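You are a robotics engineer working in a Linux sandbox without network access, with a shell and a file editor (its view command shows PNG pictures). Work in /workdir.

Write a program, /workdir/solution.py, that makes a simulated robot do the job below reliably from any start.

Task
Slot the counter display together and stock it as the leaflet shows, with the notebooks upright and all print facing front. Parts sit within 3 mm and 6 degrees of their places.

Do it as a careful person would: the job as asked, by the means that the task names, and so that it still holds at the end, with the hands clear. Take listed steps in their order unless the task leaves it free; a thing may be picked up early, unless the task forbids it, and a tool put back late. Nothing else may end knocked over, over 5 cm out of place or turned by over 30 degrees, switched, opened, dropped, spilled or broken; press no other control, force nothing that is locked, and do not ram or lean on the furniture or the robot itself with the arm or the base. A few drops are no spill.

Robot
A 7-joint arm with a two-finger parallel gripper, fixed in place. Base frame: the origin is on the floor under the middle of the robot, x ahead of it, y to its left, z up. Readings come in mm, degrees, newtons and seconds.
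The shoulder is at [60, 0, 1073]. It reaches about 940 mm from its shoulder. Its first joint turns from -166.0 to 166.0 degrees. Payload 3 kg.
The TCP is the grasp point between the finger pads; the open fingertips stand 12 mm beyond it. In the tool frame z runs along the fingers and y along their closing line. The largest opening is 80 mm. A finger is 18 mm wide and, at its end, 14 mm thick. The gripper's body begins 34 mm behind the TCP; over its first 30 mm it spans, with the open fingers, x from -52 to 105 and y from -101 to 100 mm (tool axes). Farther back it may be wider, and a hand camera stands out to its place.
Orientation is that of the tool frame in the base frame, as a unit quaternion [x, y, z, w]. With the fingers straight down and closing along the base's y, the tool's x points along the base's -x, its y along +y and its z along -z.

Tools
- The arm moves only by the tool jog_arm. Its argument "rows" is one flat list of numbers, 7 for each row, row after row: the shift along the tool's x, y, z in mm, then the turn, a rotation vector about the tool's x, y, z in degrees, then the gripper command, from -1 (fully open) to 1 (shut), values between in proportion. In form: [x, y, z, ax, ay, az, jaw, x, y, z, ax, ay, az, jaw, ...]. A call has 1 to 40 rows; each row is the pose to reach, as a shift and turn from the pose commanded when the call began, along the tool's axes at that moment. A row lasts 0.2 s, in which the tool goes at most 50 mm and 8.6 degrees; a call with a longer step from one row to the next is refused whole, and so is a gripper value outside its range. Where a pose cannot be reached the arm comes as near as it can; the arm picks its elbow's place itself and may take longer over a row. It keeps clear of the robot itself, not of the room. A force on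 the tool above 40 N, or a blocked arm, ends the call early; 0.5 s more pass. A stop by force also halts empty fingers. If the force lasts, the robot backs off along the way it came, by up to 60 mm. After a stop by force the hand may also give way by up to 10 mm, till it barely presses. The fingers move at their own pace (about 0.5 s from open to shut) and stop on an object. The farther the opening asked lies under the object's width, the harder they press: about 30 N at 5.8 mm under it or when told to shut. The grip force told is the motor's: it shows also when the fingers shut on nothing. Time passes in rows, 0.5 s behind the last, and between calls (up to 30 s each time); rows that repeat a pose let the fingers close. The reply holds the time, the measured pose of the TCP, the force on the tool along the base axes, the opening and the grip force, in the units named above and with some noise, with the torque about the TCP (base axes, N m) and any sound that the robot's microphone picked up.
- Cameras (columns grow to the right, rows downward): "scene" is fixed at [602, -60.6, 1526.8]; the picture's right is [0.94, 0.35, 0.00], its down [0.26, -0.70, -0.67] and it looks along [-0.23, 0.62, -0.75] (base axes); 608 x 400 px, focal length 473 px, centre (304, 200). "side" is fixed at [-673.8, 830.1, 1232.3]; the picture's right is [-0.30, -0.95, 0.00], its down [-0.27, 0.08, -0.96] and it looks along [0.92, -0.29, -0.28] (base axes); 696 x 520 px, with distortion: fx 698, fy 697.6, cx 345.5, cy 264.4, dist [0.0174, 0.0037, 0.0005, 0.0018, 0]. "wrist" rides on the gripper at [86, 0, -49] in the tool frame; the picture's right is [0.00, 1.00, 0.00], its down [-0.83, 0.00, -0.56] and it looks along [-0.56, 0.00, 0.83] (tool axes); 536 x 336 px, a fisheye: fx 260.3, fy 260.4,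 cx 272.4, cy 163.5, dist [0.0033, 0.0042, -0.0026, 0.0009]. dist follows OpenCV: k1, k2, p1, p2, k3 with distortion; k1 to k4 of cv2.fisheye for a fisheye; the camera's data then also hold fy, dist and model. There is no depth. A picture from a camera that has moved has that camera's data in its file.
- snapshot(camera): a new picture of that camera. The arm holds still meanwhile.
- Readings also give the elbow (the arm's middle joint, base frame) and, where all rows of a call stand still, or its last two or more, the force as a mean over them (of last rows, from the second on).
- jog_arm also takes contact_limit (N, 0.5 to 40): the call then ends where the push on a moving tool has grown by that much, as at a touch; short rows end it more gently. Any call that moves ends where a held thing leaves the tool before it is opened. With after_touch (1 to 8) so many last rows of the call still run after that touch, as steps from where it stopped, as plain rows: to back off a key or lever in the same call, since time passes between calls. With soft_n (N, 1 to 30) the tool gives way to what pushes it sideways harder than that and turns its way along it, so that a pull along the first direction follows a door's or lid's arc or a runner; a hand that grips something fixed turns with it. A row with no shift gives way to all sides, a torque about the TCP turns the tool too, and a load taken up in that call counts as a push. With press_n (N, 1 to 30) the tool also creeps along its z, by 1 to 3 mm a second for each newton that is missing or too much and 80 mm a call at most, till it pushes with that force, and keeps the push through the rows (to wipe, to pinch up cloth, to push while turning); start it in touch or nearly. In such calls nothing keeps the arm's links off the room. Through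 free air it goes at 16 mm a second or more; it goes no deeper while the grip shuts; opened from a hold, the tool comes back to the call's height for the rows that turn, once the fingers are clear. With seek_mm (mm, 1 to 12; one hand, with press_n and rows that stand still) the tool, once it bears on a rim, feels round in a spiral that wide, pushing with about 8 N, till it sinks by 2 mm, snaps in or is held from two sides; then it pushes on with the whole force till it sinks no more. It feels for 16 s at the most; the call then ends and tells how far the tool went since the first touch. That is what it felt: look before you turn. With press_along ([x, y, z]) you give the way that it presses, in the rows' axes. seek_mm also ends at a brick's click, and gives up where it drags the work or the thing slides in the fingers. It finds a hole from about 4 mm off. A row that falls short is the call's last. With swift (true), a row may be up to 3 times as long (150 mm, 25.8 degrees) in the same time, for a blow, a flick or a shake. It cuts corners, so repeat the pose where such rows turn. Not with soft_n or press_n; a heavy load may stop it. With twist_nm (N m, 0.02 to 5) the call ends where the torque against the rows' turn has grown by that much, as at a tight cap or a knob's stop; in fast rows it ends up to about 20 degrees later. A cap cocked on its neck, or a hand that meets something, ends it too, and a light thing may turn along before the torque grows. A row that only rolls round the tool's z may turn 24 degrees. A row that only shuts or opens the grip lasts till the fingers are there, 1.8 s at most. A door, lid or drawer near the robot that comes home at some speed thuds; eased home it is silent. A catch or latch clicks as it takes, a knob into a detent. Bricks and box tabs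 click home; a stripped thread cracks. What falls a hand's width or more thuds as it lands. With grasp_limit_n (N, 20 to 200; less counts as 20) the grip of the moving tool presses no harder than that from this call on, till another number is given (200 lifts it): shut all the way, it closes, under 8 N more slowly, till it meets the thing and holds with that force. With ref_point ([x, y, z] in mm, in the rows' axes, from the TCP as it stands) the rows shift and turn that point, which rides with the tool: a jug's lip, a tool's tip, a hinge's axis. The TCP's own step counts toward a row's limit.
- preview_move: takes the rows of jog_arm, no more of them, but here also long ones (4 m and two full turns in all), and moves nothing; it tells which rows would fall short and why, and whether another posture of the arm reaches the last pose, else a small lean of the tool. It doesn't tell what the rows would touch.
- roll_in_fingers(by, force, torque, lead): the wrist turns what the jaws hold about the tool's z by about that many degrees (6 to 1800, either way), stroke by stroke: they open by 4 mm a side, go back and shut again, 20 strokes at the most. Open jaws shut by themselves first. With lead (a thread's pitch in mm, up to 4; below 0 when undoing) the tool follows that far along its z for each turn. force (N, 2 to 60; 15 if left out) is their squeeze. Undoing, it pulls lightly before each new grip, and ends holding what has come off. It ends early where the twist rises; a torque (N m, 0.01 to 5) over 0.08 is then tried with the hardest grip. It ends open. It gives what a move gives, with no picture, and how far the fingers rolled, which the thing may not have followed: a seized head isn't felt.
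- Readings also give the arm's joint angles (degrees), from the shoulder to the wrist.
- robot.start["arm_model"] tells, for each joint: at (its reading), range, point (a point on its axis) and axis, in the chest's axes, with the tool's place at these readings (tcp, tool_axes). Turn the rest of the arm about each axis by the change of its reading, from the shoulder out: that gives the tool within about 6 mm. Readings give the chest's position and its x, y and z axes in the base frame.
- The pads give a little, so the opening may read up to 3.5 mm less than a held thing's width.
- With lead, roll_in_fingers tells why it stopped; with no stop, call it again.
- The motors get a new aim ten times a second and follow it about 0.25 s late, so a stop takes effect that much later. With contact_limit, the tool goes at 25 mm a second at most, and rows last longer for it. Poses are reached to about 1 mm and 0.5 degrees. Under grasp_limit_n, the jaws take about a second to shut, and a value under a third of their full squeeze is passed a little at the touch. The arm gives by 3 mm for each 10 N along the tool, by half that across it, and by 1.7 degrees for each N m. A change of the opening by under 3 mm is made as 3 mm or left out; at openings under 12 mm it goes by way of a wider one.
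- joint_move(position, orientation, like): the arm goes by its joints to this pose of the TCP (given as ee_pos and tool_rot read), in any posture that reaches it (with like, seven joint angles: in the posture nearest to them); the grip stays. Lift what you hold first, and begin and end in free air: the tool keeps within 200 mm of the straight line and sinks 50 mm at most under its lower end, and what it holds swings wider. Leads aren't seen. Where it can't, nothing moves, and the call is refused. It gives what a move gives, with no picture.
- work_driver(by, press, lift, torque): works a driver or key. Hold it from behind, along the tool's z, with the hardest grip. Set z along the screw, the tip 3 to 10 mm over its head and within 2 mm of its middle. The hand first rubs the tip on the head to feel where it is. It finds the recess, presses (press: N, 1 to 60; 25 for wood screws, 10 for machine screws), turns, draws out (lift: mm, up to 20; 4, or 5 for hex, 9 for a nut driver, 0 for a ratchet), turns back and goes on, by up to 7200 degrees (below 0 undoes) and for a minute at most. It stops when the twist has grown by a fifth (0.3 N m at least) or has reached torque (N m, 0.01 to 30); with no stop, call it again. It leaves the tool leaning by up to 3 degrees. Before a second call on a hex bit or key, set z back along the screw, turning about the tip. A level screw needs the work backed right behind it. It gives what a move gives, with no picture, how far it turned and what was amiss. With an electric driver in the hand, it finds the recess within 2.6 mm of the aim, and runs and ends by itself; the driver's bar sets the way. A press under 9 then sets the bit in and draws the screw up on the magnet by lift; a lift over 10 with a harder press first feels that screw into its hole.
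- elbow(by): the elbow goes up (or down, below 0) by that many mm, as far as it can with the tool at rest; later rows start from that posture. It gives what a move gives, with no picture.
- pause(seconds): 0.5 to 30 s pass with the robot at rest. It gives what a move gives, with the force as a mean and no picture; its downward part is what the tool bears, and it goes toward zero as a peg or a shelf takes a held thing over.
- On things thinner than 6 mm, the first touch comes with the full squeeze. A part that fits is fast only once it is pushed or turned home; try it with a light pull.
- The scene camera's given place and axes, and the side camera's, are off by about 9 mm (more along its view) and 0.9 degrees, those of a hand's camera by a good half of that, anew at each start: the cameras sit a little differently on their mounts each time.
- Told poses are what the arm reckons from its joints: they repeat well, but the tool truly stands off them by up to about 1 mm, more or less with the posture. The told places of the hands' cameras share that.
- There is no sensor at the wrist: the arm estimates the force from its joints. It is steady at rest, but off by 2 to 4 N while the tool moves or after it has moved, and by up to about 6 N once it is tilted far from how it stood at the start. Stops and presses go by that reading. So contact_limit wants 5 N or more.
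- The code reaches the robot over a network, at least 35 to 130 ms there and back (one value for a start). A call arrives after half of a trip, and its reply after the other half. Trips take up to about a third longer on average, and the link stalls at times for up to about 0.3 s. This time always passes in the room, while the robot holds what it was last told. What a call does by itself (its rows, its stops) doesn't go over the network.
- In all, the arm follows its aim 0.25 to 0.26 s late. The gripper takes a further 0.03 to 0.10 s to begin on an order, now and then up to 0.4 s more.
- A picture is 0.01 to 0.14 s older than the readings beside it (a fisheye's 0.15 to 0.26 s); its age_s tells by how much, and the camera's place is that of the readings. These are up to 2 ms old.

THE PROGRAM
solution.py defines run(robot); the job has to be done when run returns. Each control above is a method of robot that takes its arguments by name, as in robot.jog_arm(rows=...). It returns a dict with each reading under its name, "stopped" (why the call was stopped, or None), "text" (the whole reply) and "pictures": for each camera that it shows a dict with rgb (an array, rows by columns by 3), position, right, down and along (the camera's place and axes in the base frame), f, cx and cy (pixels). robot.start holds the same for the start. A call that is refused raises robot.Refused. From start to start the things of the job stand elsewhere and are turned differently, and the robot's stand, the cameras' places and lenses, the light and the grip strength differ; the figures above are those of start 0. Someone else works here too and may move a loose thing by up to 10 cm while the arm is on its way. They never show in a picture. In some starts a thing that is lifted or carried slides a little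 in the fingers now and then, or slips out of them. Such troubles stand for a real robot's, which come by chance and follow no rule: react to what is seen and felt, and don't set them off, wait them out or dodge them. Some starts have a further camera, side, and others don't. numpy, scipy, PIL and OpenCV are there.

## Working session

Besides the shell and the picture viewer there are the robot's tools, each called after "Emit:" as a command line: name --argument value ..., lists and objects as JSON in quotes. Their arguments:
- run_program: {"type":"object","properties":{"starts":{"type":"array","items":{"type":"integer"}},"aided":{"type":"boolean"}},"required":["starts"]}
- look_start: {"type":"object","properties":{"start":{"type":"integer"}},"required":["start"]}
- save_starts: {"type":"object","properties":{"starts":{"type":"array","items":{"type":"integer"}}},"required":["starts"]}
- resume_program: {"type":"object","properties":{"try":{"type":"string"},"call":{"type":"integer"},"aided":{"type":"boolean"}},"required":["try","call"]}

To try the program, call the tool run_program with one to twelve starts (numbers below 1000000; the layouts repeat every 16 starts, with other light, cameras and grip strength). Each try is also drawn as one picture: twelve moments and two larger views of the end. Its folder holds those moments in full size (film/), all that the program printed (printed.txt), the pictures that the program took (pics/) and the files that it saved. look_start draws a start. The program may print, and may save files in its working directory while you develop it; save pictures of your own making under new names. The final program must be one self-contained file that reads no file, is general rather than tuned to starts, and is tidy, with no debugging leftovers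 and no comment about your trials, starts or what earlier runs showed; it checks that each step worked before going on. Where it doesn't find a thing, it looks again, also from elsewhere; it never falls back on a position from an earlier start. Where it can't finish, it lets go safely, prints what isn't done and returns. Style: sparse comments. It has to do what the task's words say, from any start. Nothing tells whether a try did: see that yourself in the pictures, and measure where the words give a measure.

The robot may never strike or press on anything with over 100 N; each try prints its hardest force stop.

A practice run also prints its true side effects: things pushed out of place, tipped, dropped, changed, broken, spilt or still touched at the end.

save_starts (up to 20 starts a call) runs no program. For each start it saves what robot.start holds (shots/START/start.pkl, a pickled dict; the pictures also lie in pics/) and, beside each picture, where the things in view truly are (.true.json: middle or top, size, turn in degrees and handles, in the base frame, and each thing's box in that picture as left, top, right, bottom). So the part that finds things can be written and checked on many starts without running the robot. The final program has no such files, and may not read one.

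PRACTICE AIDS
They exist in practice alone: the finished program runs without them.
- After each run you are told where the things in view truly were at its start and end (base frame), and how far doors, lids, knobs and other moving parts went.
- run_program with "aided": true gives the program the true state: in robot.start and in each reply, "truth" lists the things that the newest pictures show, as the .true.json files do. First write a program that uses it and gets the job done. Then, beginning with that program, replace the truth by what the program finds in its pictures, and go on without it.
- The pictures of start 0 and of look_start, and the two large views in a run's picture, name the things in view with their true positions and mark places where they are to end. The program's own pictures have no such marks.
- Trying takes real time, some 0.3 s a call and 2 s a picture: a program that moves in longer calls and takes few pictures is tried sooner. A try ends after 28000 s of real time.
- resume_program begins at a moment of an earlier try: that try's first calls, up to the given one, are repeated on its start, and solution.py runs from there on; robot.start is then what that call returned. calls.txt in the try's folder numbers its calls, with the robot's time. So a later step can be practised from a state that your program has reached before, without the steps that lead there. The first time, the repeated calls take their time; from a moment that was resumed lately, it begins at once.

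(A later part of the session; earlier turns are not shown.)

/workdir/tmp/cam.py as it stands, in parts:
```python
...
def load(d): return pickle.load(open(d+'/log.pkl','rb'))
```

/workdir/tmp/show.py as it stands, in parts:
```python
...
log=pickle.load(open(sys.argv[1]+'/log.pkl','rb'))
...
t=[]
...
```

```bash
cd /workdir; cat solution.py | head -220; cat tmp/ls.py; python tmp/ls.py | head -150
```

```text
import numpy as np, cv2, pickle
from scipy.spatial.transform import Rotation as Rot

def rz(a):
    a=np.radians(a); c,s=np.cos(a),np.sin(a)
    return np.array([[c,-s,0],[s,c,0],[0,0,1.]])
def ry(a):
    a=np.radians(a); c,s=np.cos(a),np.sin(a)
    return np.array([[c,0,s],[0,1.,0],[-s,0,c]])
def rx(a):
    a=np.radians(a); c,s=np.cos(a),np.sin(a)
    return np.array([[1.,0,0],[0,c,-s],[0,s,c]])
DOWN=np.diag([-1.,1,-1])
def tool(yaw,pitch=0): 
    return rz(yaw)@ry(-pitch)@DOWN
class Arm:
    def __init__(s,robot):
        s.r=robot; s.last=robot.start; s.jaw=-1.; s.log=[]
        s.p=np.array(s.last['ee_pos'],float); s.R=Rot.from_quat(s.last['tool_rot']).as_matrix()
    def pose(s):
        return np.array(s.last['ee_pos'],float),Rot.from_quat(s.last['tool_rot']).as_matrix()
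    def go(s,p,R=None,jaw=None,v=45,w=8,hold=1,**kw):
        p=np.array(p,float); R=s.R if R is None else R
        if jaw is not None: s.jaw=jaw
        d=s.R.T@(p-s.p); a=np.degrees(Rot.from_matrix(s.R.T@R).as_rotvec())
        n=int(max(1,np.ceil(np.linalg.norm(d)/v),np.ceil(np.linalg.norm(a)/w)))
        rows=[]
        for i in list(range(1,n+1))+[n]*hold:
            rows+=list(d*i/n)+list(a*i/n)+[s.jaw]
        s.last=s.r.jog_arm(rows=[float(x) for x in rows],**kw)
        if s.last['stopped'] or np.linalg.norm(s.pose()[0]-p)>4:
            print('STOP',s.last['text']); s.p,s.R=s.pose()
        else: s.p,s.R=p,R
        return s.last
    def snap(s,cam='wrist',tag=''):
        r=s.r.snapshot(camera=cam)
        s.log.append(dict(tag=tag,cam=cam,pic=r['pictures'][cam],p=r.get('ee_pos',s.last['ee_pos']),q=r.get('tool_rot',s.last['tool_rot']),cp=s.p,cR=s.R,j=r.get('joint angles'),truth=r.get('truth'),opening=r.get('opening')))
        return r
    def view(s,target,dist,yaw,pitch,tag=''):
        R=tool(yaw,pitch)
        along=R@np.array([-0.56,0,0.83]); along/=np.linalg.norm(along)
        p=np.array(target)-dist*along-R@np.array([86,0,-49.])
        s.go(p,R); m,Rm=s.pose()
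        print(tag,'cmd',np.round(p,1),'err',np.round(m-p,2),np.round(np.degrees(Rot.from_matrix(R.T@Rm).as_rotvec()),2),s.last['joint angles'],s.last['wrist_force'],list(s.last['pictures']))
        return s.snap(tag=tag)
    def save(s): pickle.dump(s.log,open('log.pkl','wb'))

def ori(yaw,pitch=0,roll=0): return rz(yaw)@rx(roll)@ry(-pitch)@DOWN
class Arm2(Arm):
    def __init__(s,robot):
        Arm.__init__(s,robot); s.a=np.zeros(3); s.R=ori(0)
    def to(s,p=None,a=None,mm=None,v=45,w=8,hold=1,**kw):
        p=s.p if p is None else np.array(p,float); a=s.a if a is None else np.r_[a,0,0][:3].astype(float)
        if mm is not None: s.jaw=1-mm/40
        s.p,s.R=s.pose()
        n=int(max(1,np.ceil(np.linalg.norm(p-s.p)/v),np.ceil(np.linalg.norm(a-s.a)/w)))
        way=[(s.p+(p-s.p)*i/n,s.a+(a-s.a)*i/n) for i in list(range(1,n+1))+[n]*hold]
        m=20 if np.linalg.norm(a-s.a)>150 else 40
        for k in range(0,len(way),m):
            rows=[]
            for q,b in way[k:k+m]:
                rows+=list(s.R.T@(q-s.p))+list(np.degrees(Rot.from_matrix(s.R.T@ori(*b)).as_rotvec()))+[s.jaw]
            s.last=s.r.jog_arm(rows=[float(x) for x in rows],**kw)
            if s.last['stopped'] or 'out of reach' in s.last['text']:
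                print('STOP',s.last['t'],repr(s.last['stopped']),s.last['ee_pos'],s.last['opening'],[l for l in s.last['text'].split(chr(10)) if 'reach' in l or 'sound' in l or 'hear' in l]); s.p,s.R=s.pose(); s.a=np.array(b); return s.last
            s.a=b; s.p,s.R=s.pose()
        s.p=p
        return s.last
    def say(s,tag):
        L=s.last; print(tag,np.round(s.pose()[0]-s.p,1),'F',L['wrist_force'],'open',L['opening'],L['grasp_force'],L['joint angles'])
def run(robot):
    a=Arm2(robot)
    T={}; H={}
    def upd(r,tag,skip=None):
        for t in r['truth']['things'] if isinstance(r['truth'],dict) else r['truth']:
            c=np.array(t['centre']); ks=[k for k in T if k[0]==t['name']]
            if not ks or (tag=='start' and min(np.linalg.norm(T[k][0]-c) for k in ks)>5): T[(t['name'],len(ks))]=(c,t['yaw']); continue
            if skip and t['name']==skip[0] and c[2]>T[skip][0][2]+30:
                p,R=a.pose(); o=R.T@(c-p); H.setdefault(skip,o)
                if np.linalg.norm(o-H[skip])>2 or t['tilt']>1: print('   SLID',tag,t['name'],np.round(H[skip],1),np.round(o,1),t['tilt'],'open',a.last['opening'])
                H[skip]=o; continue
            k=min(ks,key=lambda k:np.linalg.norm(T[k][0]-c))
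            if np.linalg.norm(T[k][0]-c)>2.5: print('   MOVED',tag,'t',a.last['t'],k,T[k],'->',c,t['yaw'],t['tilt'],t['size'])
            T[k]=(c,t['yaw'])
    upd(robot.start,'start')
    az=lambda c:np.degrees(np.arctan2(c[1],c[0]-60))
    def near(y,c): return y+180*np.round((az(c)+45-y)/180)
    def ov(c,tag):
        z=az(c); r=np.hypot(c[0]-60,c[1])-90
        a.to([60+r*np.cos(np.radians(z)),r*np.sin(np.radians(z)),1110],[z,-10]); upd(a.snap('wrist',tag),tag)
    a.to(np.r_[a.p[:2],1110])
    P=('display plinth',0)
    ov(T[('medium cross board',0)][0],'ovB'); ov(T[('divider',0)][0],'ovK'); ov(T[P][0],'ovP')
    books=sorted([k for k in T if k[0]=='display notebook'],key=lambda k:np.hypot(*T[k][0][:2]))[:2]
    for k,gx,gz in [(('side board',0),20,856),(('low cross board',0),0,792),(('medium cross board',0),0,814),(('divider',0),15,846),(books[0],0,866)]:
        c,y=T[k]; yaw=near(y,c); 
        a.to(np.r_[c[:2],1120],yaw,mm=24); upd(a.snap('wrist','above'),'above')
        c,y=T[k]; yaw=near(y,c); g=np.r_[c[:2],gz]+rz(y)@[gx,0,0]
        a.to(np.r_[g[:2],1120],yaw)
        a.to(g+[0,0,120]); upd(a.snap('wrist','pre'),'pre')
        if np.linalg.norm(T[k][0]-c)>2.5: continue
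        a.to(g+[0,0,30],v=20); a.to(g+[0,0,26])
        if a.to(g,v=10,contact_limit=8)['stopped']: break
        a.to(mm=0,hold=3); upd(a.snap('wrist','grip'),'grip')
        if a.to(g+[0,0,40],v=10)['stopped']: break
        upd(a.snap('wrist','lift'),'lift',k)
        if a.to(np.r_[g[:2],1120])['stopped']: break
        c=T[P][0]
        if a.to(np.r_[c[:2],1120],near(T[P][1],c))['stopped']: break
        if a.to(np.r_[c[:2],960])['stopped']: break
        upd(a.snap('wrist','hover'),'hover',k)
        if a.to(np.r_[c[:2],1120])['stopped']: break
        if a.to(np.r_[g[:2],1120],yaw)['stopped']: break
        if a.to(g+[0,0,40])['stopped']: break
        upd(a.snap('wrist','back'),'back',k); a.to(g+[0,0,22])
        if a.to(g,v=5,contact_limit=10)['stopped']: break
        a.to(mm=24,hold=3); a.to(np.r_[g[:2],1120])
    upd(a.snap('scene','end'),'end')
    print('end',k,a.last['grasp_force'])
    a.save()
import pickle,json,numpy as np
from PIL import Image
for s in range(16):
    d=pickle.load(open(f'shots/{s}/start.pkl','rb'))
    print('==',s,d['ee_pos'],d['tool_rot'],d['joint angles'],d['chest position'],{c:(p['rgb'].shape[:2],round(p['f']),p.get('model'),np.round(p['position']).tolist()) for c,p in d['pictures'].items()})
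    th={}
    for c in d['pictures']:
        for t in json.load(open(f'shots/{s}/pics/000_{c}.true.json'))['things']:
            th[(t['name'],tuple(t['centre']))]=t
    for k,t in sorted(th.items()):
        print('  ',t['name'],t['centre'],t['size'],t['yaw'],t['tilt'],t['foot_top_z'], {a:b for a,b in t.items() if a not in('name','centre','size','yaw','tilt','foot_top_z','box')} or '')
== 0 [65.5, 460.6, 1081.6] [-0.001, 1.0, 0.0, 0.001] [63.7, -16.9, 24.1, 133.8, 7.6, 61.9, 83.2] [-0.1, -0.1, 1072.9] {'scene': ((400, 608), 473, None, [602.0, -61.0, 1527.0]), 'wrist': ((336, 536), 260, 'fisheye', [-21.0, 460.0, 1131.0]), 'side': ((520, 696), 698, 'radial', [-674.0, 830.0, 1232.0])}
   display notebook [591.0, 396.0, 811.0] [81.0, 10.0, 127.0] -66.0 0 [748.0, 875.0] 
   display notebook [637.0, 292.0, 811.0] [81.0, 10.0, 127.0] -66.0 0 [748.0, 875.0] 
   display notebook [650.0, 422.0, 811.0] [81.0, 10.0, 127.0] -66.0 0 [748.0, 875.0] 
   display notebook [697.0, 318.0, 811.0] [81.0, 10.0, 127.0] -66.0 0 [748.0, 875.0] 
   display plinth [444.0, 518.0, 766.0] [224.0, 110.0, 52.0] 45.0 0 [740.0, 792.0] 
   divider [559.0, 319.0, 800.0] [60.0, 4.0, 105.0] -66.0 0 [748.0, 853.0] 
   header sign [328.0, 789.0, 870.0] [190.0, 11.0, 244.0] -16.0 1 [748.0, 992.0] 
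   low cross board [279.0, 619.0, 772.0] [208.0, 4.0, 48.0] -16.0 0 [748.0, 796.0] 
   medium cross board [294.0, 672.0, 785.0] [208.0, 4.0, 74.0] -16.0 0 [748.0, 822.0] 
   side board [485.0, 350.0, 807.0] [68.0, 4.0, 118.0] -66.0 0 [748.0, 866.0] 
   side board [533.0, 244.0, 807.0] [68.0, 4.0, 118.0] -66.0 0 [748.0, 866.0] 
   tall cross board [311.0, 730.0, 798.0] [208.0, 4.0, 100.0] -16.0 0 [748.0, 848.0] 
== 1 [227.4, 464.2, 1019.6] [0.0, 1.0, 0.0, 0.0] [68.6, -5.7, 1.5, 133.3, 0.2, 52.4, 70.0] [0.0, -0.1, 1073.1] {'scene': ((400, 608), 499, None, [654.0, -316.0, 1384.0]), 'wrist': ((336, 536), 260, 'fisheye', [142.0, 464.0, 1069.0]), 'side': ((520, 696), 691, 'radial', [-380.0, 800.0, 1146.0])}
   board holder [194.0, 631.0, 760.0] [224.0, 220.0, 40.0] -56.0 0 [740.0, 780.0] 
   display notebook [589.0, 250.0, 811.0] [81.0, 10.0, 127.0] -54.0 0 [748.0, 875.0] 
   display notebook [642.0, 288.0, 811.0] [81.0, 10.0, 127.0] -54.0 0 [748.0, 875.0] 
   display notebook [655.0, 157.0, 811.0] [81.0, 10.0, 127.0] -54.0 0 [748.0, 875.0] 
   display notebook [708.0, 195.0, 811.0] [81.0, 10.0, 127.0] -54.0 0 [748.0, 875.0] 
   display plinth [445.0, 381.0, 766.0] [224.0, 110.0, 52.0] 32.0 0 [740.0, 792.0] 
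   divider [573.0, 168.0, 800.0] [60.0, 4.0, 105.0] -54.0 0 [748.0, 853.0] 
   header sign [265.0, 679.0, 870.0] [190.0, 11.0, 244.0] -56.0 1 [748.0, 992.0] 
   low cross board [119.0, 580.0, 772.0] [208.0, 4.0, 48.0] -56.0 0 [748.0, 796.0] 
   medium cross board [165.0, 611.0, 785.0] [208.0, 4.0, 74.0] -56.0 0 [748.0, 822.0] 
   side board [495.0, 183.0, 807.0] [68.0, 4.0, 118.0] -54.0 0 [748.0, 866.0] 
   side board [563.0, 89.0, 807.0] [68.0, 4.0, 118.0] -54.0 0 [748.0, 866.0] 
   tall cross board [215.0, 645.0, 798.0] [208.0, 4.0, 100.0] -56.0 0 [748.0, 848.0] 
== 2 [401.3, 162.2, 1089.0] [-0.002, 1.0, -0.001, -0.001] [23.2, -31.0, 2.1, 146.4, 1.2, 64.7, 24.3] [-0.2, -0.0, 1073.0] {'scene': ((400, 608), 524, None, [459.0, 907.0, 1879.0]), 'wrist': ((336, 536), 260, 'fisheye', [315.0, 163.0, 1138.0]), 'side': ((520, 696), 698, 'radial', [-26.0, -753.0, 1413.0])}
   display notebook [655.0, -188.0, 811.0] [81.0, 10.0, 127.0] -106.0 0 [748.0, 875.0] 
   display notebook [686.0, -78.0, 811.0] [81.0, 10.0, 127.0] -106.0 0 [748.0, 875.0] 
   display notebook [717.0, -206.0, 811.0] [81.0, 10.0, 127.0] -106.0 0 [748.0, 875.0] 
   display notebook [749.0, -96.0, 811.0] [81.0, 10.0, 127.0] -106.0 0 [748.0, 875.0] 
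   display plinth [665.0, 171.0, 766.0] [224.0, 110.0, 52.0] -77.0 0 [740.0, 792.0] 
   divider [613.0, -116.0, 800.0] [60.0, 4.0, 105.0] -106.0 0 [748.0, 853.0] 
   header sign [788.0, 422.0, 870.0] [190.0, 11.0, 244.0] -94.0 1 [748.0, 992.0] 
   low cross board [612.0, 435.0, 772.0] [208.0, 4.0, 48.0] -94.0 0 [748.0, 796.0] 
   medium cross board [667.0, 431.0, 785.0] [208.0, 4.0, 74.0] -94.0 0 [748.0, 822.0] 
   side board [544.0, -157.0, 807.0] [68.0, 4.0, 118.0] -106.0 0 [748.0, 866.0] 
   side board [576.0, -45.0, 807.0] [68.0, 4.0, 118.0] -106.0 0 [748.0, 866.0] 
   tall cross board [727.0, 427.0, 798.0] [208.0, 4.0, 100.0] -94.0 0 [748.0, 848.0] 
== 3 [525.2, -40.6, 998.3] [0.0, 1.0, 0.0, 0.0] [6.8, -8.4, -11.7, 139.6, -2.3, 48.6, -3.3] [0.0, 0.1, 1073.0] {'scene': ((400, 608), 485, None, [-316.0, 441.0, 1498.0]), 'wrist': ((336, 536), 260, 'fisheye', [440.0, -40.0, 1048.0]), 'side': ((520, 696), 648, 'radial', [966.0, -274.0, 1191.0])}
   display notebook [697.0, 356.0, 811.0] [81.0, 10.0, 127.0] -42.0 0 [748.0, 875.0] 
   display notebook [740.0, 404.0, 811.0] [81.0, 10.0, 127.0] -42.0 0 [748.0, 875.0] 
   display notebook [781.0, 279.0, 811.0] [81.0, 10.0, 127.0] -42.0 0 [748.0, 875.0] 
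   display notebook [825.0, 327.0, 811.0] [81.0, 10.0, 127.0] -42.0 0 [748.0, 875.0] 
   display plinth [556.0, 527.0, 766.0] [224.0, 110.0, 52.0] 120.0 0 [740.0, 792.0] 
   divider [698.0, 273.0, 800.0] [60.0, 4.0, 105.0] -42.0 0 [748.0, 853.0] 
   header sign [337.0, 807.0, 870.0] [190.0, 11.0, 244.0] -16.0 1 [748.0, 992.0] 
   low cross board [289.0, 637.0, 772.0] [208.0, 4.0, 48.0] -16.0 0 [748.0, 796.0] 
   medium cross board [304.0, 690.0, 785.0] [208.0, 4.0, 74.0] -16.0 0 [748.0, 822.0] 
   side board [618.0, 272.0, 807.0] [68.0, 4.0, 118.0] -42.0 0 [748.0, 866.0] 
   side board [704.0, 194.0, 807.0] [68.0, 4.0, 118.0] -42.0 0 [748.0, 866.0] 
   tall cross board [320.0, 747.0, 798.0] [208.0, 4.0, 100.0] -16.0 0 [748.0, 848.0] 
== 4 [432.6, 219.6, 996.5] [0.0, 1.0, 0.0, 0.0] [29.9, -13.9, 0.6, 146.0, 0.2, 48.0, 30.4] [-0.0, -0.1, 1073.0] {'scene': ((400, 608), 396, None, [-343.0, 662.0, 1492.0]), 'wrist': ((336, 536), 260, 'fisheye', [347.0, 219.0, 1046.0]), 'side': ((520, 696), 698, 'radial', [-612.0, 1260.0, 1175.0])}
   book holder [613.0, 313.0, 752.0] [224.0, 220.0, 24.0] -53.0 0 [740.0, 764.0] 
   display notebook [599.0, 374.0, 811.0] [81.0, 10.0, 127.0] -53.0 0 [748.0, 875.0] 
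   display notebook [651.0, 413.0, 811.0] [81.0, 10.0, 127.0] -53.0 0 [748.0, 875.0] 
   display notebook [668.0, 283.0, 811.0] [81.0, 10.0, 127.0] -53.0 0 [748.0, 875.0] 
   display notebook [719.0, 322.0, 811.0] [81.0, 10.0, 127.0] -53.0 0 [748.0, 875.0] 
   display plinth [352.0, 520.0, 766.0] [224.0, 110.0, 52.0] -138.0 0 [740.0, 792.0] 
   divider [585.0, 292.0, 800.0] [60.0, 4.0, 105.0] -53.0 0 [748.0, 853.0] 
   header sign [219.0, 776.0, 870.0] [190.0, 11.0, 244.0] -50.0 1 [748.0, 992.0] 
   low cross board [83.0, 663.0, 772.0] [208.0, 4.0, 48.0] -50.0 0 [748.0, 796.0] 
   medium cross board [125.0, 698.0, 785.0] [208.0, 4.0, 74.0] -50.0 0 [748.0, 822.0] 
   side board [506.0, 305.0, 807.0] [68.0, 4.0, 118.0] -53.0 0 [748.0, 866.0] 
   side board [576.0, 213.0, 807.0] [68.0, 4.0, 118.0] -53.0 0 [748.0, 866.0] 
   tall cross board [171.0, 736.0, 798.0] [208.0, 4.0, 100.0] -50.0 0 [748.0, 848.0] 
== 5 [194.5, 451.9, 1023.8] [0.0, 1.0, 0.0, 0.0] [72.8, -9.6, 0.6, 137.1, 0.1, 52.6, 73.3] [-0.0, -0.0, 1073.0] {'scene': ((400, 608), 430, None, [534.0, -239.0, 1504.0]), 'wrist': ((336, 536), 260, 'fisheye', [109.0, 452.0, 1073.0]), 'side': ((520, 696), 628, 'radial', [-502.0, 700.0, 1088.0])}
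   board holder [169.0, 689.0, 760.0] [224.0, 220.0, 40.0] -9.0 0 [740.0, 780.0] 
   display notebook [557.0, 246.0, 811.0] [81.0, 10.0, 127.0] -45.0 0 [748.0, 875.0] 
   display notebook [602.0, 292.0, 811.0] [81.0, 10.0, 127.0] -45.0 0 [748.0, 875.0] 
   display notebook [637.0, 166.0, 811.0] [81.0, 10.0, 127.0] -45.0 0 [748.0, 875.0] 
   display notebook [683.0, 212.0, 811.0] [81.0, 10.0, 127.0] -45.0 0 [748.0, 875.0] 
   display plinth [433.0, 454.0, 766.0] [224.0, 110.0, 52.0] -129.0 0 [740.0, 792.0] 
   divider [555.0, 163.0, 800.0] [60.0, 4.0, 105.0] -45.0 0 [748.0, 853.0] 
   header sign [183.0, 775.0, 870.0] [190.0, 11.0, 244.0] -9.0 1 [748.0, 992.0] 
   low cross board [155.0, 600.0, 772.0] [208.0, 4.0, 48.0] -9.0 0 [748.0, 796.0] 
   medium cross board [164.0, 655.0, 785.0] [208.0, 4.0, 74.0] -9.0 0 [748.0, 822.0] 
   side board [475.0, 165.0, 807.0] [68.0, 4.0, 118.0] -45.0 0 [748.0, 866.0] 
   side board [557.0, 84.0, 807.0] [68.0, 4.0, 118.0] -45.0 0 [748.0, 866.0] 
   tall cross board [173.0, 714.0, 798.0] [208.0, 4.0, 100.0] -9.0 0 [748.0, 848.0] 
== 6 [134.7, 396.6, 995.3] [0.0, 1.0, 0.0, 0.0] [77.8, -18.9, 1.5, 151.0, 0.6, 47.9, 78.8] [0.2, -0.1, 1073.1] {'scene': ((400, 608), 550, None, [277.0, -74.0, 1528.0]), 'wrist': ((336, 536), 260, 'fisheye', [49.0, 396.0, 1045.0]), 'side': ((520, 696), 698, 'radial', [423.0, -635.0, 1224.0])}
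   display notebook [602.0, 432.0, 811.0] [81.0, 10.0, 127.0] -40.0 0 [748.0, 875.0] 
   display notebook [644.0, 482.0, 811.0] [81.0, 10.0, 127.0] -40.0 0 [748.0, 875.0] 
   display notebook [690.0, 359.0, 811.0] [81.0, 10.0, 127.0] -40.0 0 [748.0, 875.0] 
   display notebook [731.0, 409.0, 811.0] [81.0, 10.0, 127.0] -40.0 0 [748.0, 875.0] 
   display plinth [435.0, 553.0, 766.0] [224.0, 110.0, 52.0] -97.0 0 [740.0, 792.0] 
   divider [607.0, 349.0, 800.0] [60.0, 4.0, 105.0] -40.0 0 [748.0, 853.0] 
   header sign [269.0, 842.0, 870.0] [190.0, 11.0, 244.0] -29.0 1 [748.0, 992.0] 
   low cross board [184.0, 687.0, 772.0] [208.0, 4.0, 48.0] -29.0 0 [748.0, 796.0] 
   medium cross board [211.0, 735.0, 785.0] [208.0, 4.0, 74.0] -29.0 0 [748.0, 822.0] 
   side board [528.0, 344.0, 807.0] [68.0, 4.0, 118.0] -40.0 0 [748.0, 866.0] 
   side board [617.0, 270.0, 807.0] [68.0, 4.0, 118.0] -40.0 0 [748.0, 866.0] 
   tall cross board [240.0, 788.0, 798.0] [208.0, 4.0, 100.0] -29.0 0 [748.0, 848.0] 
== 7 [447.5, 116.9, 1013.3] [0.001, 1.0, 0.002, 0.0] [15.3, -20.5, 1.4, 149.6, 0.9, 51.0, 16.2] [-0.0, -0.1, 1072.9] {'scene': ((400, 608), 391, None, [-246.0, 575.0, 1518.0]), 'wrist': ((336, 536), 260, 'fisheye', [361.0, 116.0, 1063.0]), 'side': ((520, 696), 698, 'radial', [-1108.0, 733.0, 1486.0])}
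   book holder [636.0, 320.0, 752.0] [224.0, 220.0, 24.0] -30.0 0 [740.0, 764.0] 
   display notebook [599.0, 370.0, 811.0] [81.0, 10.0, 127.0] -30.0 0 [748.0, 875.0] 
   display notebook [631.0, 427.0, 811.0] [81.0, 10.0, 127.0] -30.0 0 [748.0, 875.0] 
   display notebook [698.0, 314.0, 811.0] [81.0, 10.0, 127.0] -30.0 0 [748.0, 875.0] 
   display notebook [730.0, 370.0, 811.0] [81.0, 10.0, 127.0] -30.0 0 [748.0, 875.0] 
   display plinth [448.0, 466.0, 766.0] [224.0, 110.0, 52.0] 36.0 0 [740.0, 792.0] 
   divider [619.0, 290.0, 800.0] [60.0, 4.0, 105.0] -30.0 0 [748.0, 853.0] 
   header sign [326.0, 744.0, 870.0] [190.0, 11.0, 244.0] -70.0 1 [748.0, 992.0] 
   low cross board [160.0, 683.0, 772.0] [208.0, 4.0, 48.0] -70.0 0 [748.0, 796.0] 
   medium cross board [211.0, 702.0, 785.0] [208.0, 4.0, 74.0] -70.0 0 [748.0, 822.0] 
   side board [541.0, 271.0, 807.0] [68.0, 4.0, 118.0] -30.0 0 [748.0, 866.0] 
   side board [642.0, 213.0, 807.0] [68.0, 4.0, 118.0] -30.0 0 [748.0, 866.0] 
   tall cross board [268.0, 723.0, 798.0] [208.0, 4.0, 100.0] -70.0 0 [748.0, 848.0] 
== 8 [225.0, 315.6, 1040.1] [0.0, 1.0, 0.001, 0.0] [62.3, -32.5, 0.0, 155.0, 0.1, 57.4, 62.4] [0.1, 0.0, 1073.1] {'scene': ((400, 608), 397, None, [-230.0, 799.0, 1570.0]), 'wrist': ((336, 536), 260, 'fisheye', [140.0, 316.0, 1089.0]), 'side': ((520, 696), 698, 'radial', [686.0, -545.0, 1324.0])}
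   book holder [415.0, 319.0, 752.0] [224.0, 220.0, 24.0] -45.0 0 [740.0, 764.0] 
   display notebook [392.0, 376.0, 811.0] [81.0, 10.0, 127.0] -45.0 0 [748.0, 875.0] 
   display notebook [438.0, 423.0, 811.0] [81.0, 10.0, 127.0] -45.0 0 [748.0, 875.0] 
   display notebook [473.0, 296.0, 811.0] [81.0, 10.0, 127.0] -45.0 0 [748.0, 875.0] 
   display notebook [519.0, 342.0, 811.0] [81.0, 10.0, 127.0] -45.0 0 [748.0, 875.0] 
   display plinth [316.0, 533.0, 766.0] [224.0, 110.0, 52.0] 51.0 0 [740.0, 792.0] 
   divider [391.0, 294.0, 800.0] [60.0, 4.0, 105.0] -45.0 0 [748.0, 853.0] 
   header sign [174.0, 787.0, 870.0] [190.0, 11.0, 244.0] -37.0 1 [748.0, 992.0] 
   low cross board [68.0, 645.0, 772.0] [208.0, 4.0, 48.0] -37.0 0 [748.0, 796.0] 
   medium cross board [101.0, 689.0, 785.0] [208.0, 4.0, 74.0] -37.0 0 [748.0, 822.0] 
   side board [311.0, 296.0, 807.0] [68.0, 4.0, 118.0] -45.0 0 [748.0, 866.0] 
   side board [393.0, 214.0, 807.0] [68.0, 4.0, 118.0] -45.0 0 [748.0, 866.0] 
   tall cross board [137.0, 737.0, 798.0] [208.0, 4.0, 100.0] -37.0 0 [748.0, 848.0] 
== 9 [76.8, 549.6, 992.0] [-0.001, 1.0, 0.0, 0.0] [88.2, 5.6, 0.0, 123.8, 0.0, 50.6, 88.2] [-0.1, 0.1, 1073.1] {'scene': ((400, 608), 454, None, [803.0, -171.0, 1442.0]), 'wrist': ((336, 536), 260, 'fisheye', [-10.0, 550.0, 1041.0]), 'side': ((520, 696), 698, 'radial', [944.0, -1009.0, 1537.0])}
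   board holder [129.0, 635.0, 760.0] [224.0, 220.0, 40.0] -55.0 0 [740.0, 780.0] 
   display notebook [594.0, 292.0, 811.0] [81.0, 10.0, 127.0] -75.0 0 [748.0, 875.0] 
   display notebook [623.0, 182.0, 811.0] [81.0, 10.0, 127.0] -75.0 0 [748.0, 875.0] 
   display notebook [657.0, 309.0, 811.0] [81.0, 10.0, 127.0] -75.0 0 [748.0, 875.0] 
   display notebook [686.0, 198.0, 811.0] [81.0, 10.0, 127.0] -75.0 0 [748.0, 875.0] 
   display plinth [332.0, 398.0, 766.0] [224.0, 110.0, 52.0] -148.0 0 [740.0, 792.0] 
   divider [551.0, 222.0, 800.0] [60.0, 4.0, 105.0] -75.0 0 [748.0, 853.0] 
   header sign [200.0, 684.0, 870.0] [190.0, 11.0, 244.0] -55.0 1 [748.0, 992.0] 
   low cross board [55.0, 584.0, 772.0] [208.0, 4.0, 48.0] -55.0 0 [748.0, 796.0] 
   medium cross board [100.0, 615.0, 785.0] [208.0, 4.0, 74.0] -55.0 0 [748.0, 822.0] 
   side board [483.0, 264.0, 807.0] [68.0, 4.0, 118.0] -75.0 0 [748.0, 866.0] 
   side board [512.0, 152.0, 807.0] [68.0, 4.0, 118.0] -75.0 0 [748.0, 866.0] 
   tall cross board [149.0, 649.0, 798.0] [208.0, 4.0, 100.0] -55.0 0 [748.0, 848.0] 
== 10 [267.8, 336.9, 1018.5] [-0.001, 1.0, 0.001, 0.0] [57.3, -22.7, 1.0, 150.6, 0.5, 52.0, 57.8] [0.1, -0.0, 1073.0] {'scene': ((400, 608), 550, None, [722.0, -385.0, 1786.0]), 'wrist': ((336, 536), 260, 'fisheye', [181.0, 337.0, 1068.0]), 'side': ((520, 696), 617, 'radial', [516.0, -443.0, 1055.0])}
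   board holder [219.0, 653.0, 760.0] [224.0, 220.0, 40.0] -52.0 0 [740.0, 780.0] 
   book holder [591.0, 219.0, 752.0] [224.0, 220.0, 24.0] -32.0 0 [740.0, 764.0] 
   display notebook [556.0, 270.0, 811.0] [81.0, 10.0, 127.0] -32.0 0 [748.0, 875.0] 
   display notebook [591.0, 325.0, 811.0] [81.0, 10.0, 127.0] -32.0 0 [748.0, 875.0] 
   display notebook [652.0, 210.0, 811.0] [81.0, 10.0, 127.0] -32.0 0 [748.0, 875.0] 
   display notebook [687.0, 265.0, 811.0] [81.0, 10.0, 127.0] -32.0 0 [748.0, 875.0] 
   display plinth [381.0, 419.0, 766.0] [224.0, 110.0, 52.0] -154.0 0 [740.0, 792.0] 
   divider [572.0, 189.0, 800.0] [60.0, 4.0, 105.0] -32.0 0 [748.0, 853.0] 
   header sign [286.0, 707.0, 870.0] [190.0, 11.0, 244.0] -52.0 1 [748.0, 992.0] 
   low cross board [148.0, 597.0, 772.0] [208.0, 4.0, 48.0] -52.0 0 [748.0, 796.0] 
   medium cross board [191.0, 632.0, 785.0] [208.0, 4.0, 74.0] -52.0 0 [748.0, 822.0] 
   side board [494.0, 174.0, 807.0] [68.0, 4.0, 118.0] -32.0 0 [748.0, 866.0] 
   side board [592.0, 112.0, 807.0] [68.0, 4.0, 118.0] -32.0 0 [748.0, 866.0] 
```

View /workdir/start0/pics/000_scene.png

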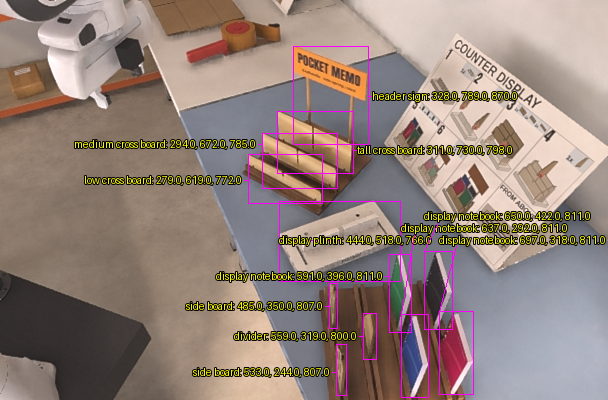

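```bash
cd /workdir/tmp; cat show.py; cat d.py; python -c "
import pickle
L=pickle.load(open('../runs/006_start4/log.pkl','rb'))
print([(i,l['tag']) for i,l in enumerate(L)])
print(L[0]['pic'].keys())
"; python show.py ../runs/006_start4 1 3 0 1 2 3 4 5 6 7 8
```

```text
import sys,pickle,numpy as np,cv2
log=pickle.load(open(sys.argv[1]+'/log.pkl','rb'))
sc=float(sys.argv[2]); cols=int(sys.argv[3]); idx=[int(x) for x in sys.argv[4:]] or range(len(log))
t=[]
for i in idx:
    im=log[i]["pic"]["rgb"][...,::-1]; im=im[::-1,::-1] if log[i]["cam"]=="wrist" else im
    if im.shape[:2]!=(336,536): im=cv2.resize(im,(536,336))
    im=cv2.resize(im,None,fx=sc,fy=sc,interpolation=cv2.INTER_CUBIC)
    cv2.putText(im,f"{i} {log[i]['tag']}",(5,18),0,.55,(0,255,255),1); t.append(im)
while len(t)%cols: t.append(t[0]*0)
cv2.imwrite('tmp/a.png',np.vstack([np.hstack(t[i:i+cols]) for i in range(0,len(t),cols)]))
from cam import *
from scipy.optimize import least_squares
L=load('../runs/004_start14'); ids=[5,6,7,8,9,10,11,12]
V=[View(L[i]['pic']) for i in ids]
D0=dict(a=112,b=55,top=20,sx0=87.6,sx1=92.4,sy0=-38,sy1=12,hx=60,hy=32,hr=4,ry0=-8,ry1=2,rx0=5,rx1=84,rz=52)
names=list(D0)
def model(D):
    X=[];T=[];tag=[]
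    def seg(a,b,n,t,m=.12):
        a=np.array(a,float);b=np.array(b,float)
        for f in np.linspace(m,1-m,n): X.append(a+(b-a)*f);T.append((b-a)/np.linalg.norm(b-a));tag.append(t)
    z=D['top']
    for s in(-1,1):
        seg([s*D['a'],-D['b'],z],[s*D['a'],D['b'],z],14,'out',.05)
        seg([-D['a'],s*D['b'],z],[D['a'],s*D['b'],z],24,'out',.03)
        for x in(D['sx0'],D['sx1']): seg([s*x,D['sy0'],z],[s*x,D['sy1'],z],14,'slot',.05)
        for y in(D['sy0'],D['sy1']): seg([s*D['sx0'],y,z],[s*D['sx1'],y,z],2,'slot',.45)
        for t in np.arange(10)*np.pi/5:
            X.append([s*D['hx']+D['hr']*np.cos(t),D['hy']+D['hr']*np.sin(t),z]);T.append([-np.sin(t),np.cos(t),0]);tag.append('hole')
        for y in(D['ry0'],D['ry1']): seg([s*D['rx0'],y,D['rz']],[s*D['rx1'],y,D['rz']],10,'rib')
        for x in(D['rx0'],D['rx1']): seg([s*x,D['ry0'],D['rz']],[s*x,D['ry1'],D['rz']],3,'rib',.3)
    return np.array(X),np.array(T),np.array(tag)
def hidden(X,c,boxes):
    hid=np.zeros(len(X),bool); d=c-X
    for lo,hi in boxes:
        t0=(np.array(lo)-X)/d;t1=(np.array(hi)-X)/d
        a=np.minimum(t0,t1).max(1);b=np.maximum(t0,t1).min(1)
        hid|=(b>np.maximum(a,0.02))
    return hid
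def unpack(x,free):
    D=dict(D0); 
    for n,v in zip(free,x[12:]): D[n]=v
    return D
def world(x,X): return X@rz(x[2]).T+[x[0],x[1],740]
def fit(x,free,rad,intr=False,pv=None):
    X,T,tag=model(unpack(x,free)); obs=[]
    for v in V:
        c=(v.cam(x[3:9])[0]-[x[0],x[1],740])@rz(x[2])
        u,n,ok,b=edges(v,x[3:12],world(x,X),T@rz(x[2]).T,rad)
        ok&=(~hidden(X,c,[([-86,-10,0],[86,4,54])]))|(tag=='rib')
        if rad>2.5: ok&=tag=='out'
        obs.append((u,n,ok))
    def res(x):
        X=world(x,model(unpack(x,free))[0])
        return np.concatenate([(((v.project(X,x[3:12])-u)*n).sum(1))[ok] for v,(u,n,ok) in zip(V,obs)]+[x[9:12]*(.01 if intr else 100)])
    r=least_squares(res,x,loss='cauchy',f_scale=max(.3,rad/5)); 
    print(rad,np.round(r.x[:12],2),{n:round(float(v),2) for n,v in zip(free,r.x[12:])},'med',np.median(np.abs(r.fun)).round(3))
    return r.x,obs
x=np.r_[322,447,-139,np.zeros(9)]
for rad in(8,4,2): x,_=fit(x,[],rad)
x=np.r_[x,[D0[n] for n in names]]
for rad in(2,1.5,1.5): x,obs=fit(x,names,rad)
np.save('h14.npy',x[:12])
x2,obs=fit(x,names,1.5,True)
# per-view residual pose
X=model(unpack(x,names))[0]
for v,(u,n,ok) in zip(V,obs):
    r=least_squares(lambda d:(((v.project(world(x,X)+d,x[3:12])-u)*n).sum(1))[ok],np.zeros(3),loss='cauchy',f_scale=.3)
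    print(np.round(r.x,2),np.median(np.abs(r.fun)).round(3))
[(0, 'ovB'), (1, 'ovK'), (2, 'ovP'), (3, 'above'), (4, 'pre'), (5, 'grip'), (6, 'lift'), (7, 'hover'), (8, 'back'), (9, 'above'), (10, 'pre'), (11, 'grip'), (12, 'lift'), (13, 'hover'), (14, 'back'), (15, 'above'), (16, 'pre'), (17, 'grip'), (18, 'lift'), (19, 'hover'), (20, 'back'), (21, 'above'), (22, 'pre'), (23, 'grip'), (24, 'lift'), (25, 'hover'), (26, 'back'), (27, 'above'), (28, 'pre'), (29, 'grip'), (30, 'lift'), (31, 'hover'), (32, 'back'), (33, 'above'), (34, 'pre'), (35, 'grip'), (36, 'lift'), (37, 'hover'), (38, 'back'), (39, 'above'), (40, 'pre'), (41, 'grip'), (42, 'lift'), (43, 'hover'), (44, 'back'), (45, 'end')]
dict_keys(['position', 'right', 'down', 'along', 'f', 'cx', 'cy', 'fy', 'dist', 'model', 'age_s', 'rgb'])
```

View /workdir/tmp/a.png

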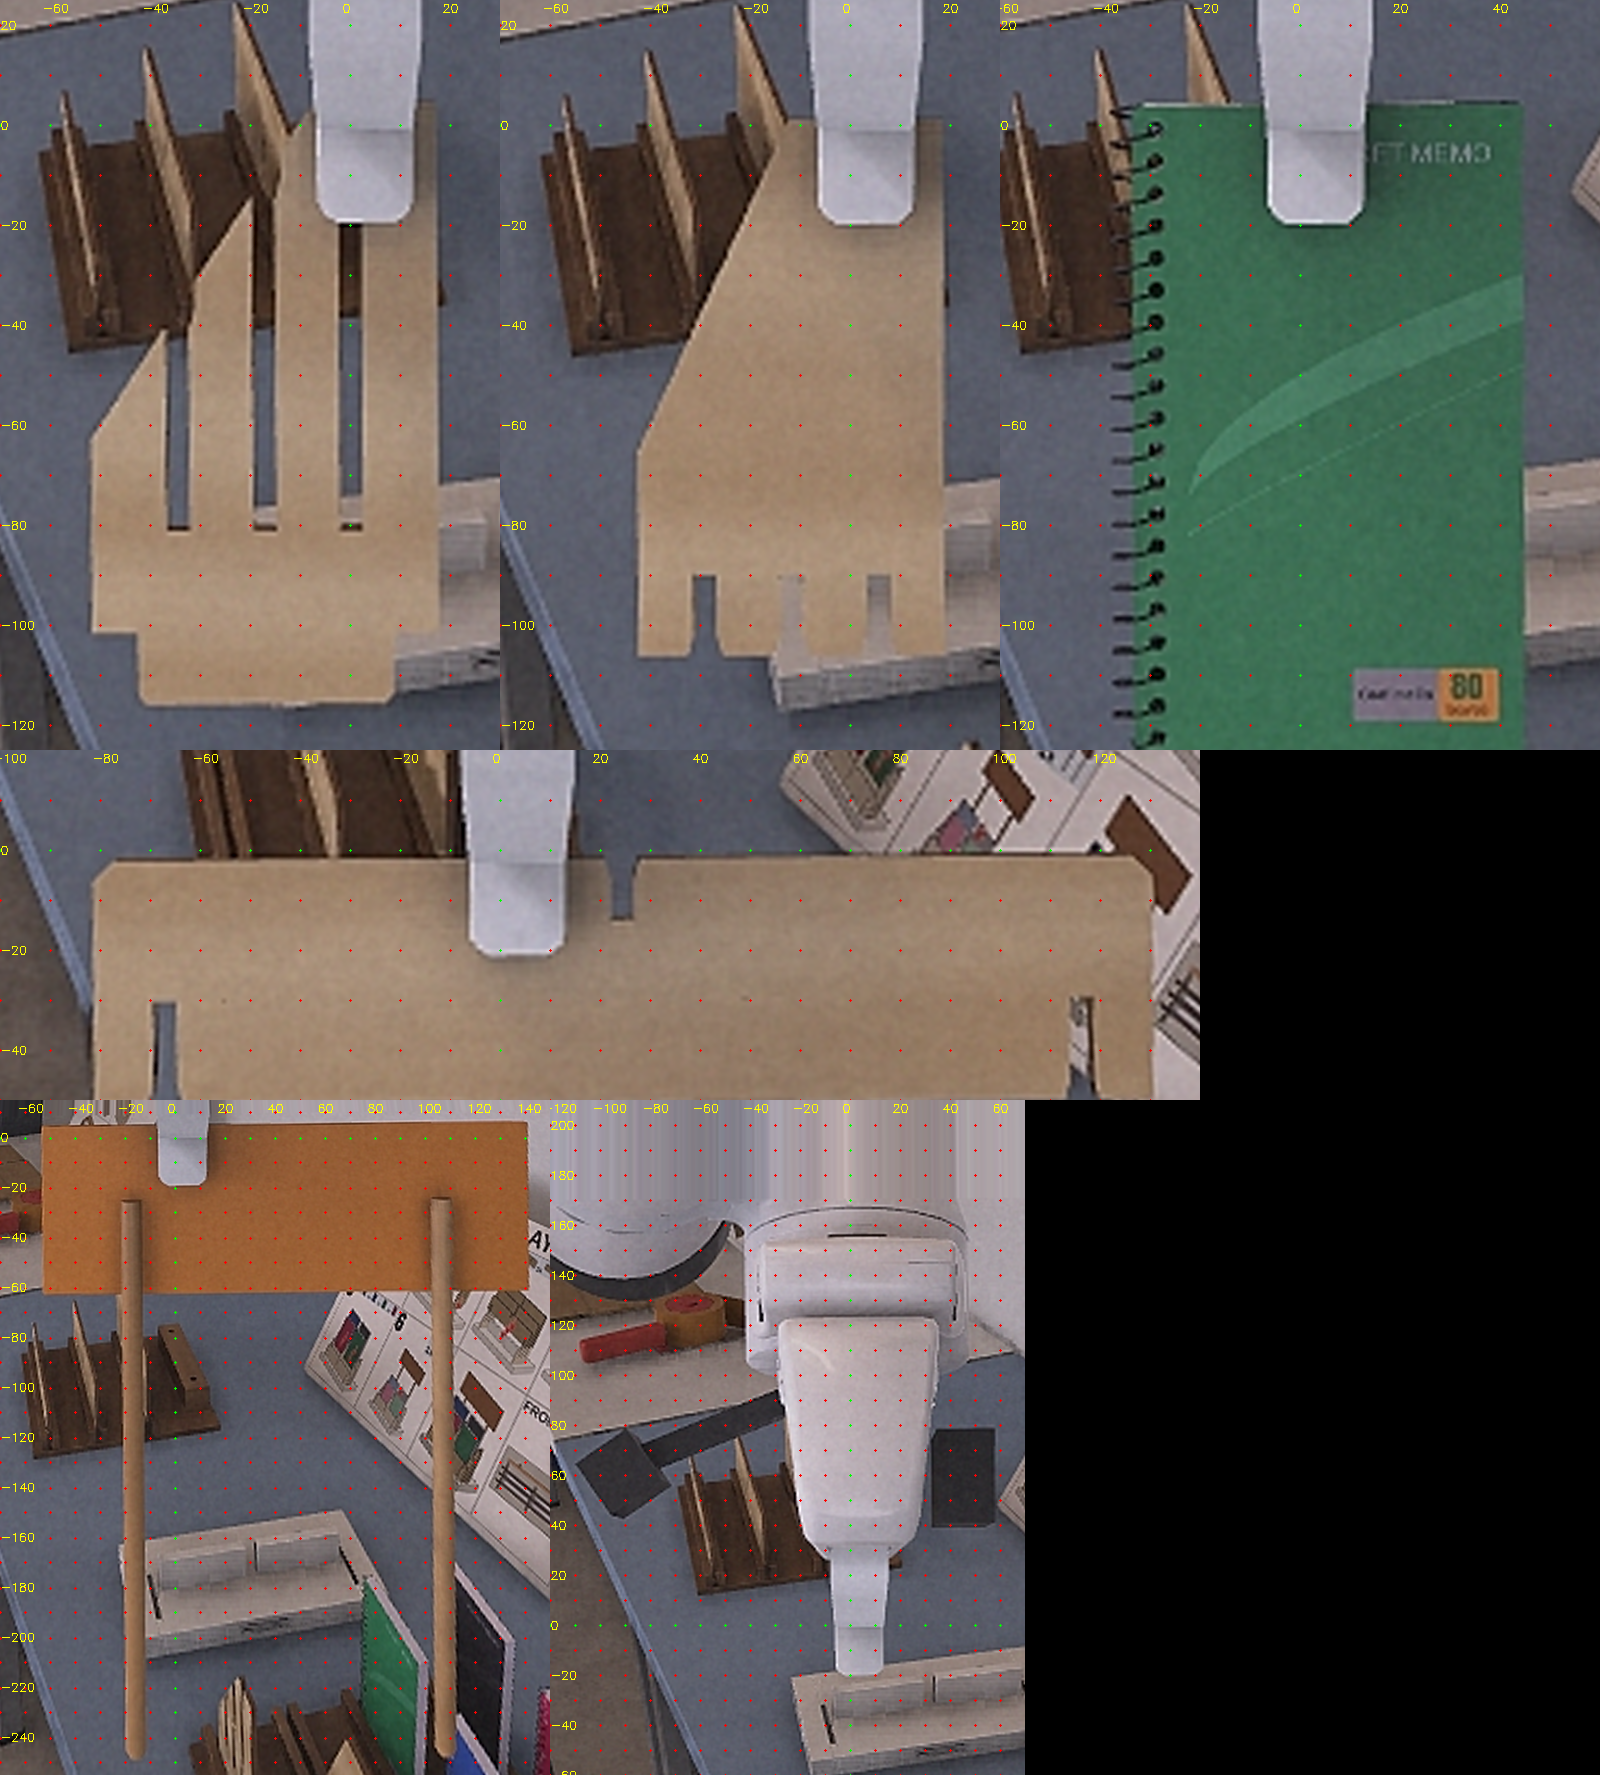

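```bash
cd /workdir; python tmp/show.py runs/006_start4 1 3 0 1 2 3 4 5 6 7 14 16 18 19
```

```text
(no output)
```

View /workdir/tmp/a.png

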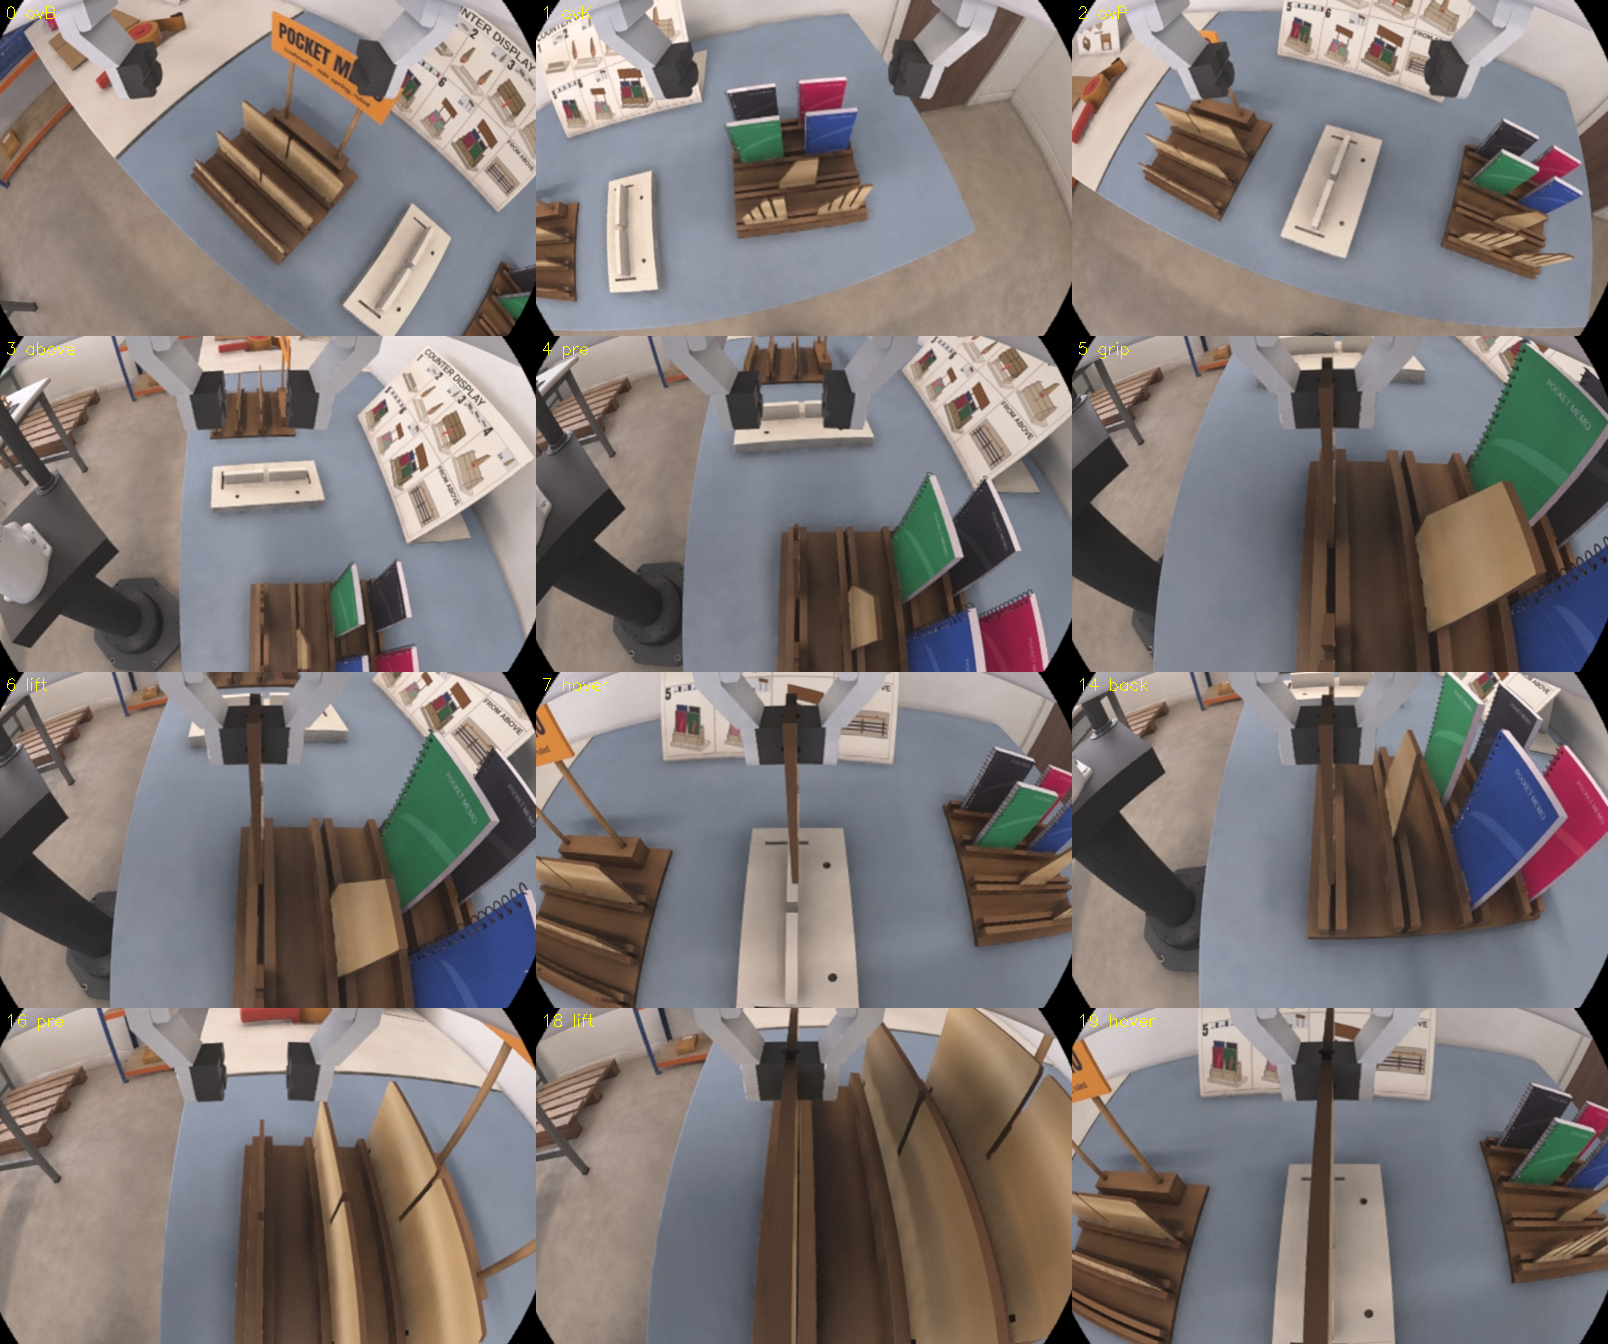

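```bash
cd /workdir; python tmp/show.py runs/004_start14 1 3 13 14 15 16 17 19 21 22 23 24 25 26; cd tmp; python -c "
from cam import *
L=load('../runs/004_start14')
for i in (13,21):
  T=L[i]['truth']; T=T['things'] if isinstance(T,dict) else T
  print([(t['name'],t['centre'],t['yaw']) for t in T])
print(np.load('h14.npy'))
"
```

```text
[('display plinth', [322.0, 447.0, 766.0], -139.0), ('side board', [404.0, 233.0, 807.0], -34.0), ('side board', [500.0, 168.0, 807.0], -34.0), ('low cross board', [124.0, 641.0, 772.0], -50.0), ('medium cross board', [166.0, 676.0, 785.0], -50.0), ('tall cross board', [212.0, 715.0, 798.0], -50.0), ('divider', [483.0, 246.0, 800.0], -34.0), ('display notebook', [600.0, 317.0, 811.0], -34.0), ('display notebook', [469.0, 327.0, 811.0], -34.0), ('display notebook', [563.0, 264.0, 811.0], -34.0), ('display notebook', [505.0, 381.0, 811.0], -34.0), ('header sign', [259.0, 755.0, 870.0], -50.0), ('book holder', [502.0, 275.0, 752.0], -34.0)]
[('display plinth', [322.0, 447.0, 766.0], -139.0), ('side board', [404.0, 233.0, 807.0], -34.0), ('side board', [500.0, 168.0, 807.0], -34.0), ('low cross board', [124.0, 641.0, 772.0], -50.0), ('medium cross board', [166.0, 676.0, 785.0], -50.0), ('tall cross board', [212.0, 715.0, 798.0], -50.0), ('divider', [483.0, 246.0, 800.0], -34.0), ('display notebook', [600.0, 317.0, 811.0], -34.0), ('display notebook', [469.0, 327.0, 811.0], -34.0), ('display notebook', [563.0, 264.0, 811.0], -34.0), ('display notebook', [505.0, 381.0, 811.0], -34.0), ('header sign', [259.0, 755.0, 870.0], -50.0), ('board holder', [192.0, 699.0, 760.0], -50.0)]
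[ 3.21639797e+02  4.46196492e+02 -1.38714860e+02  2.83279032e+00
  1.38359401e+00 -2.61239326e+00  4.28215314e-02  4.80857363e-02
  1.21424130e-01  1.33535016e-06  1.99148273e-05 -2.14766215e-04]
```

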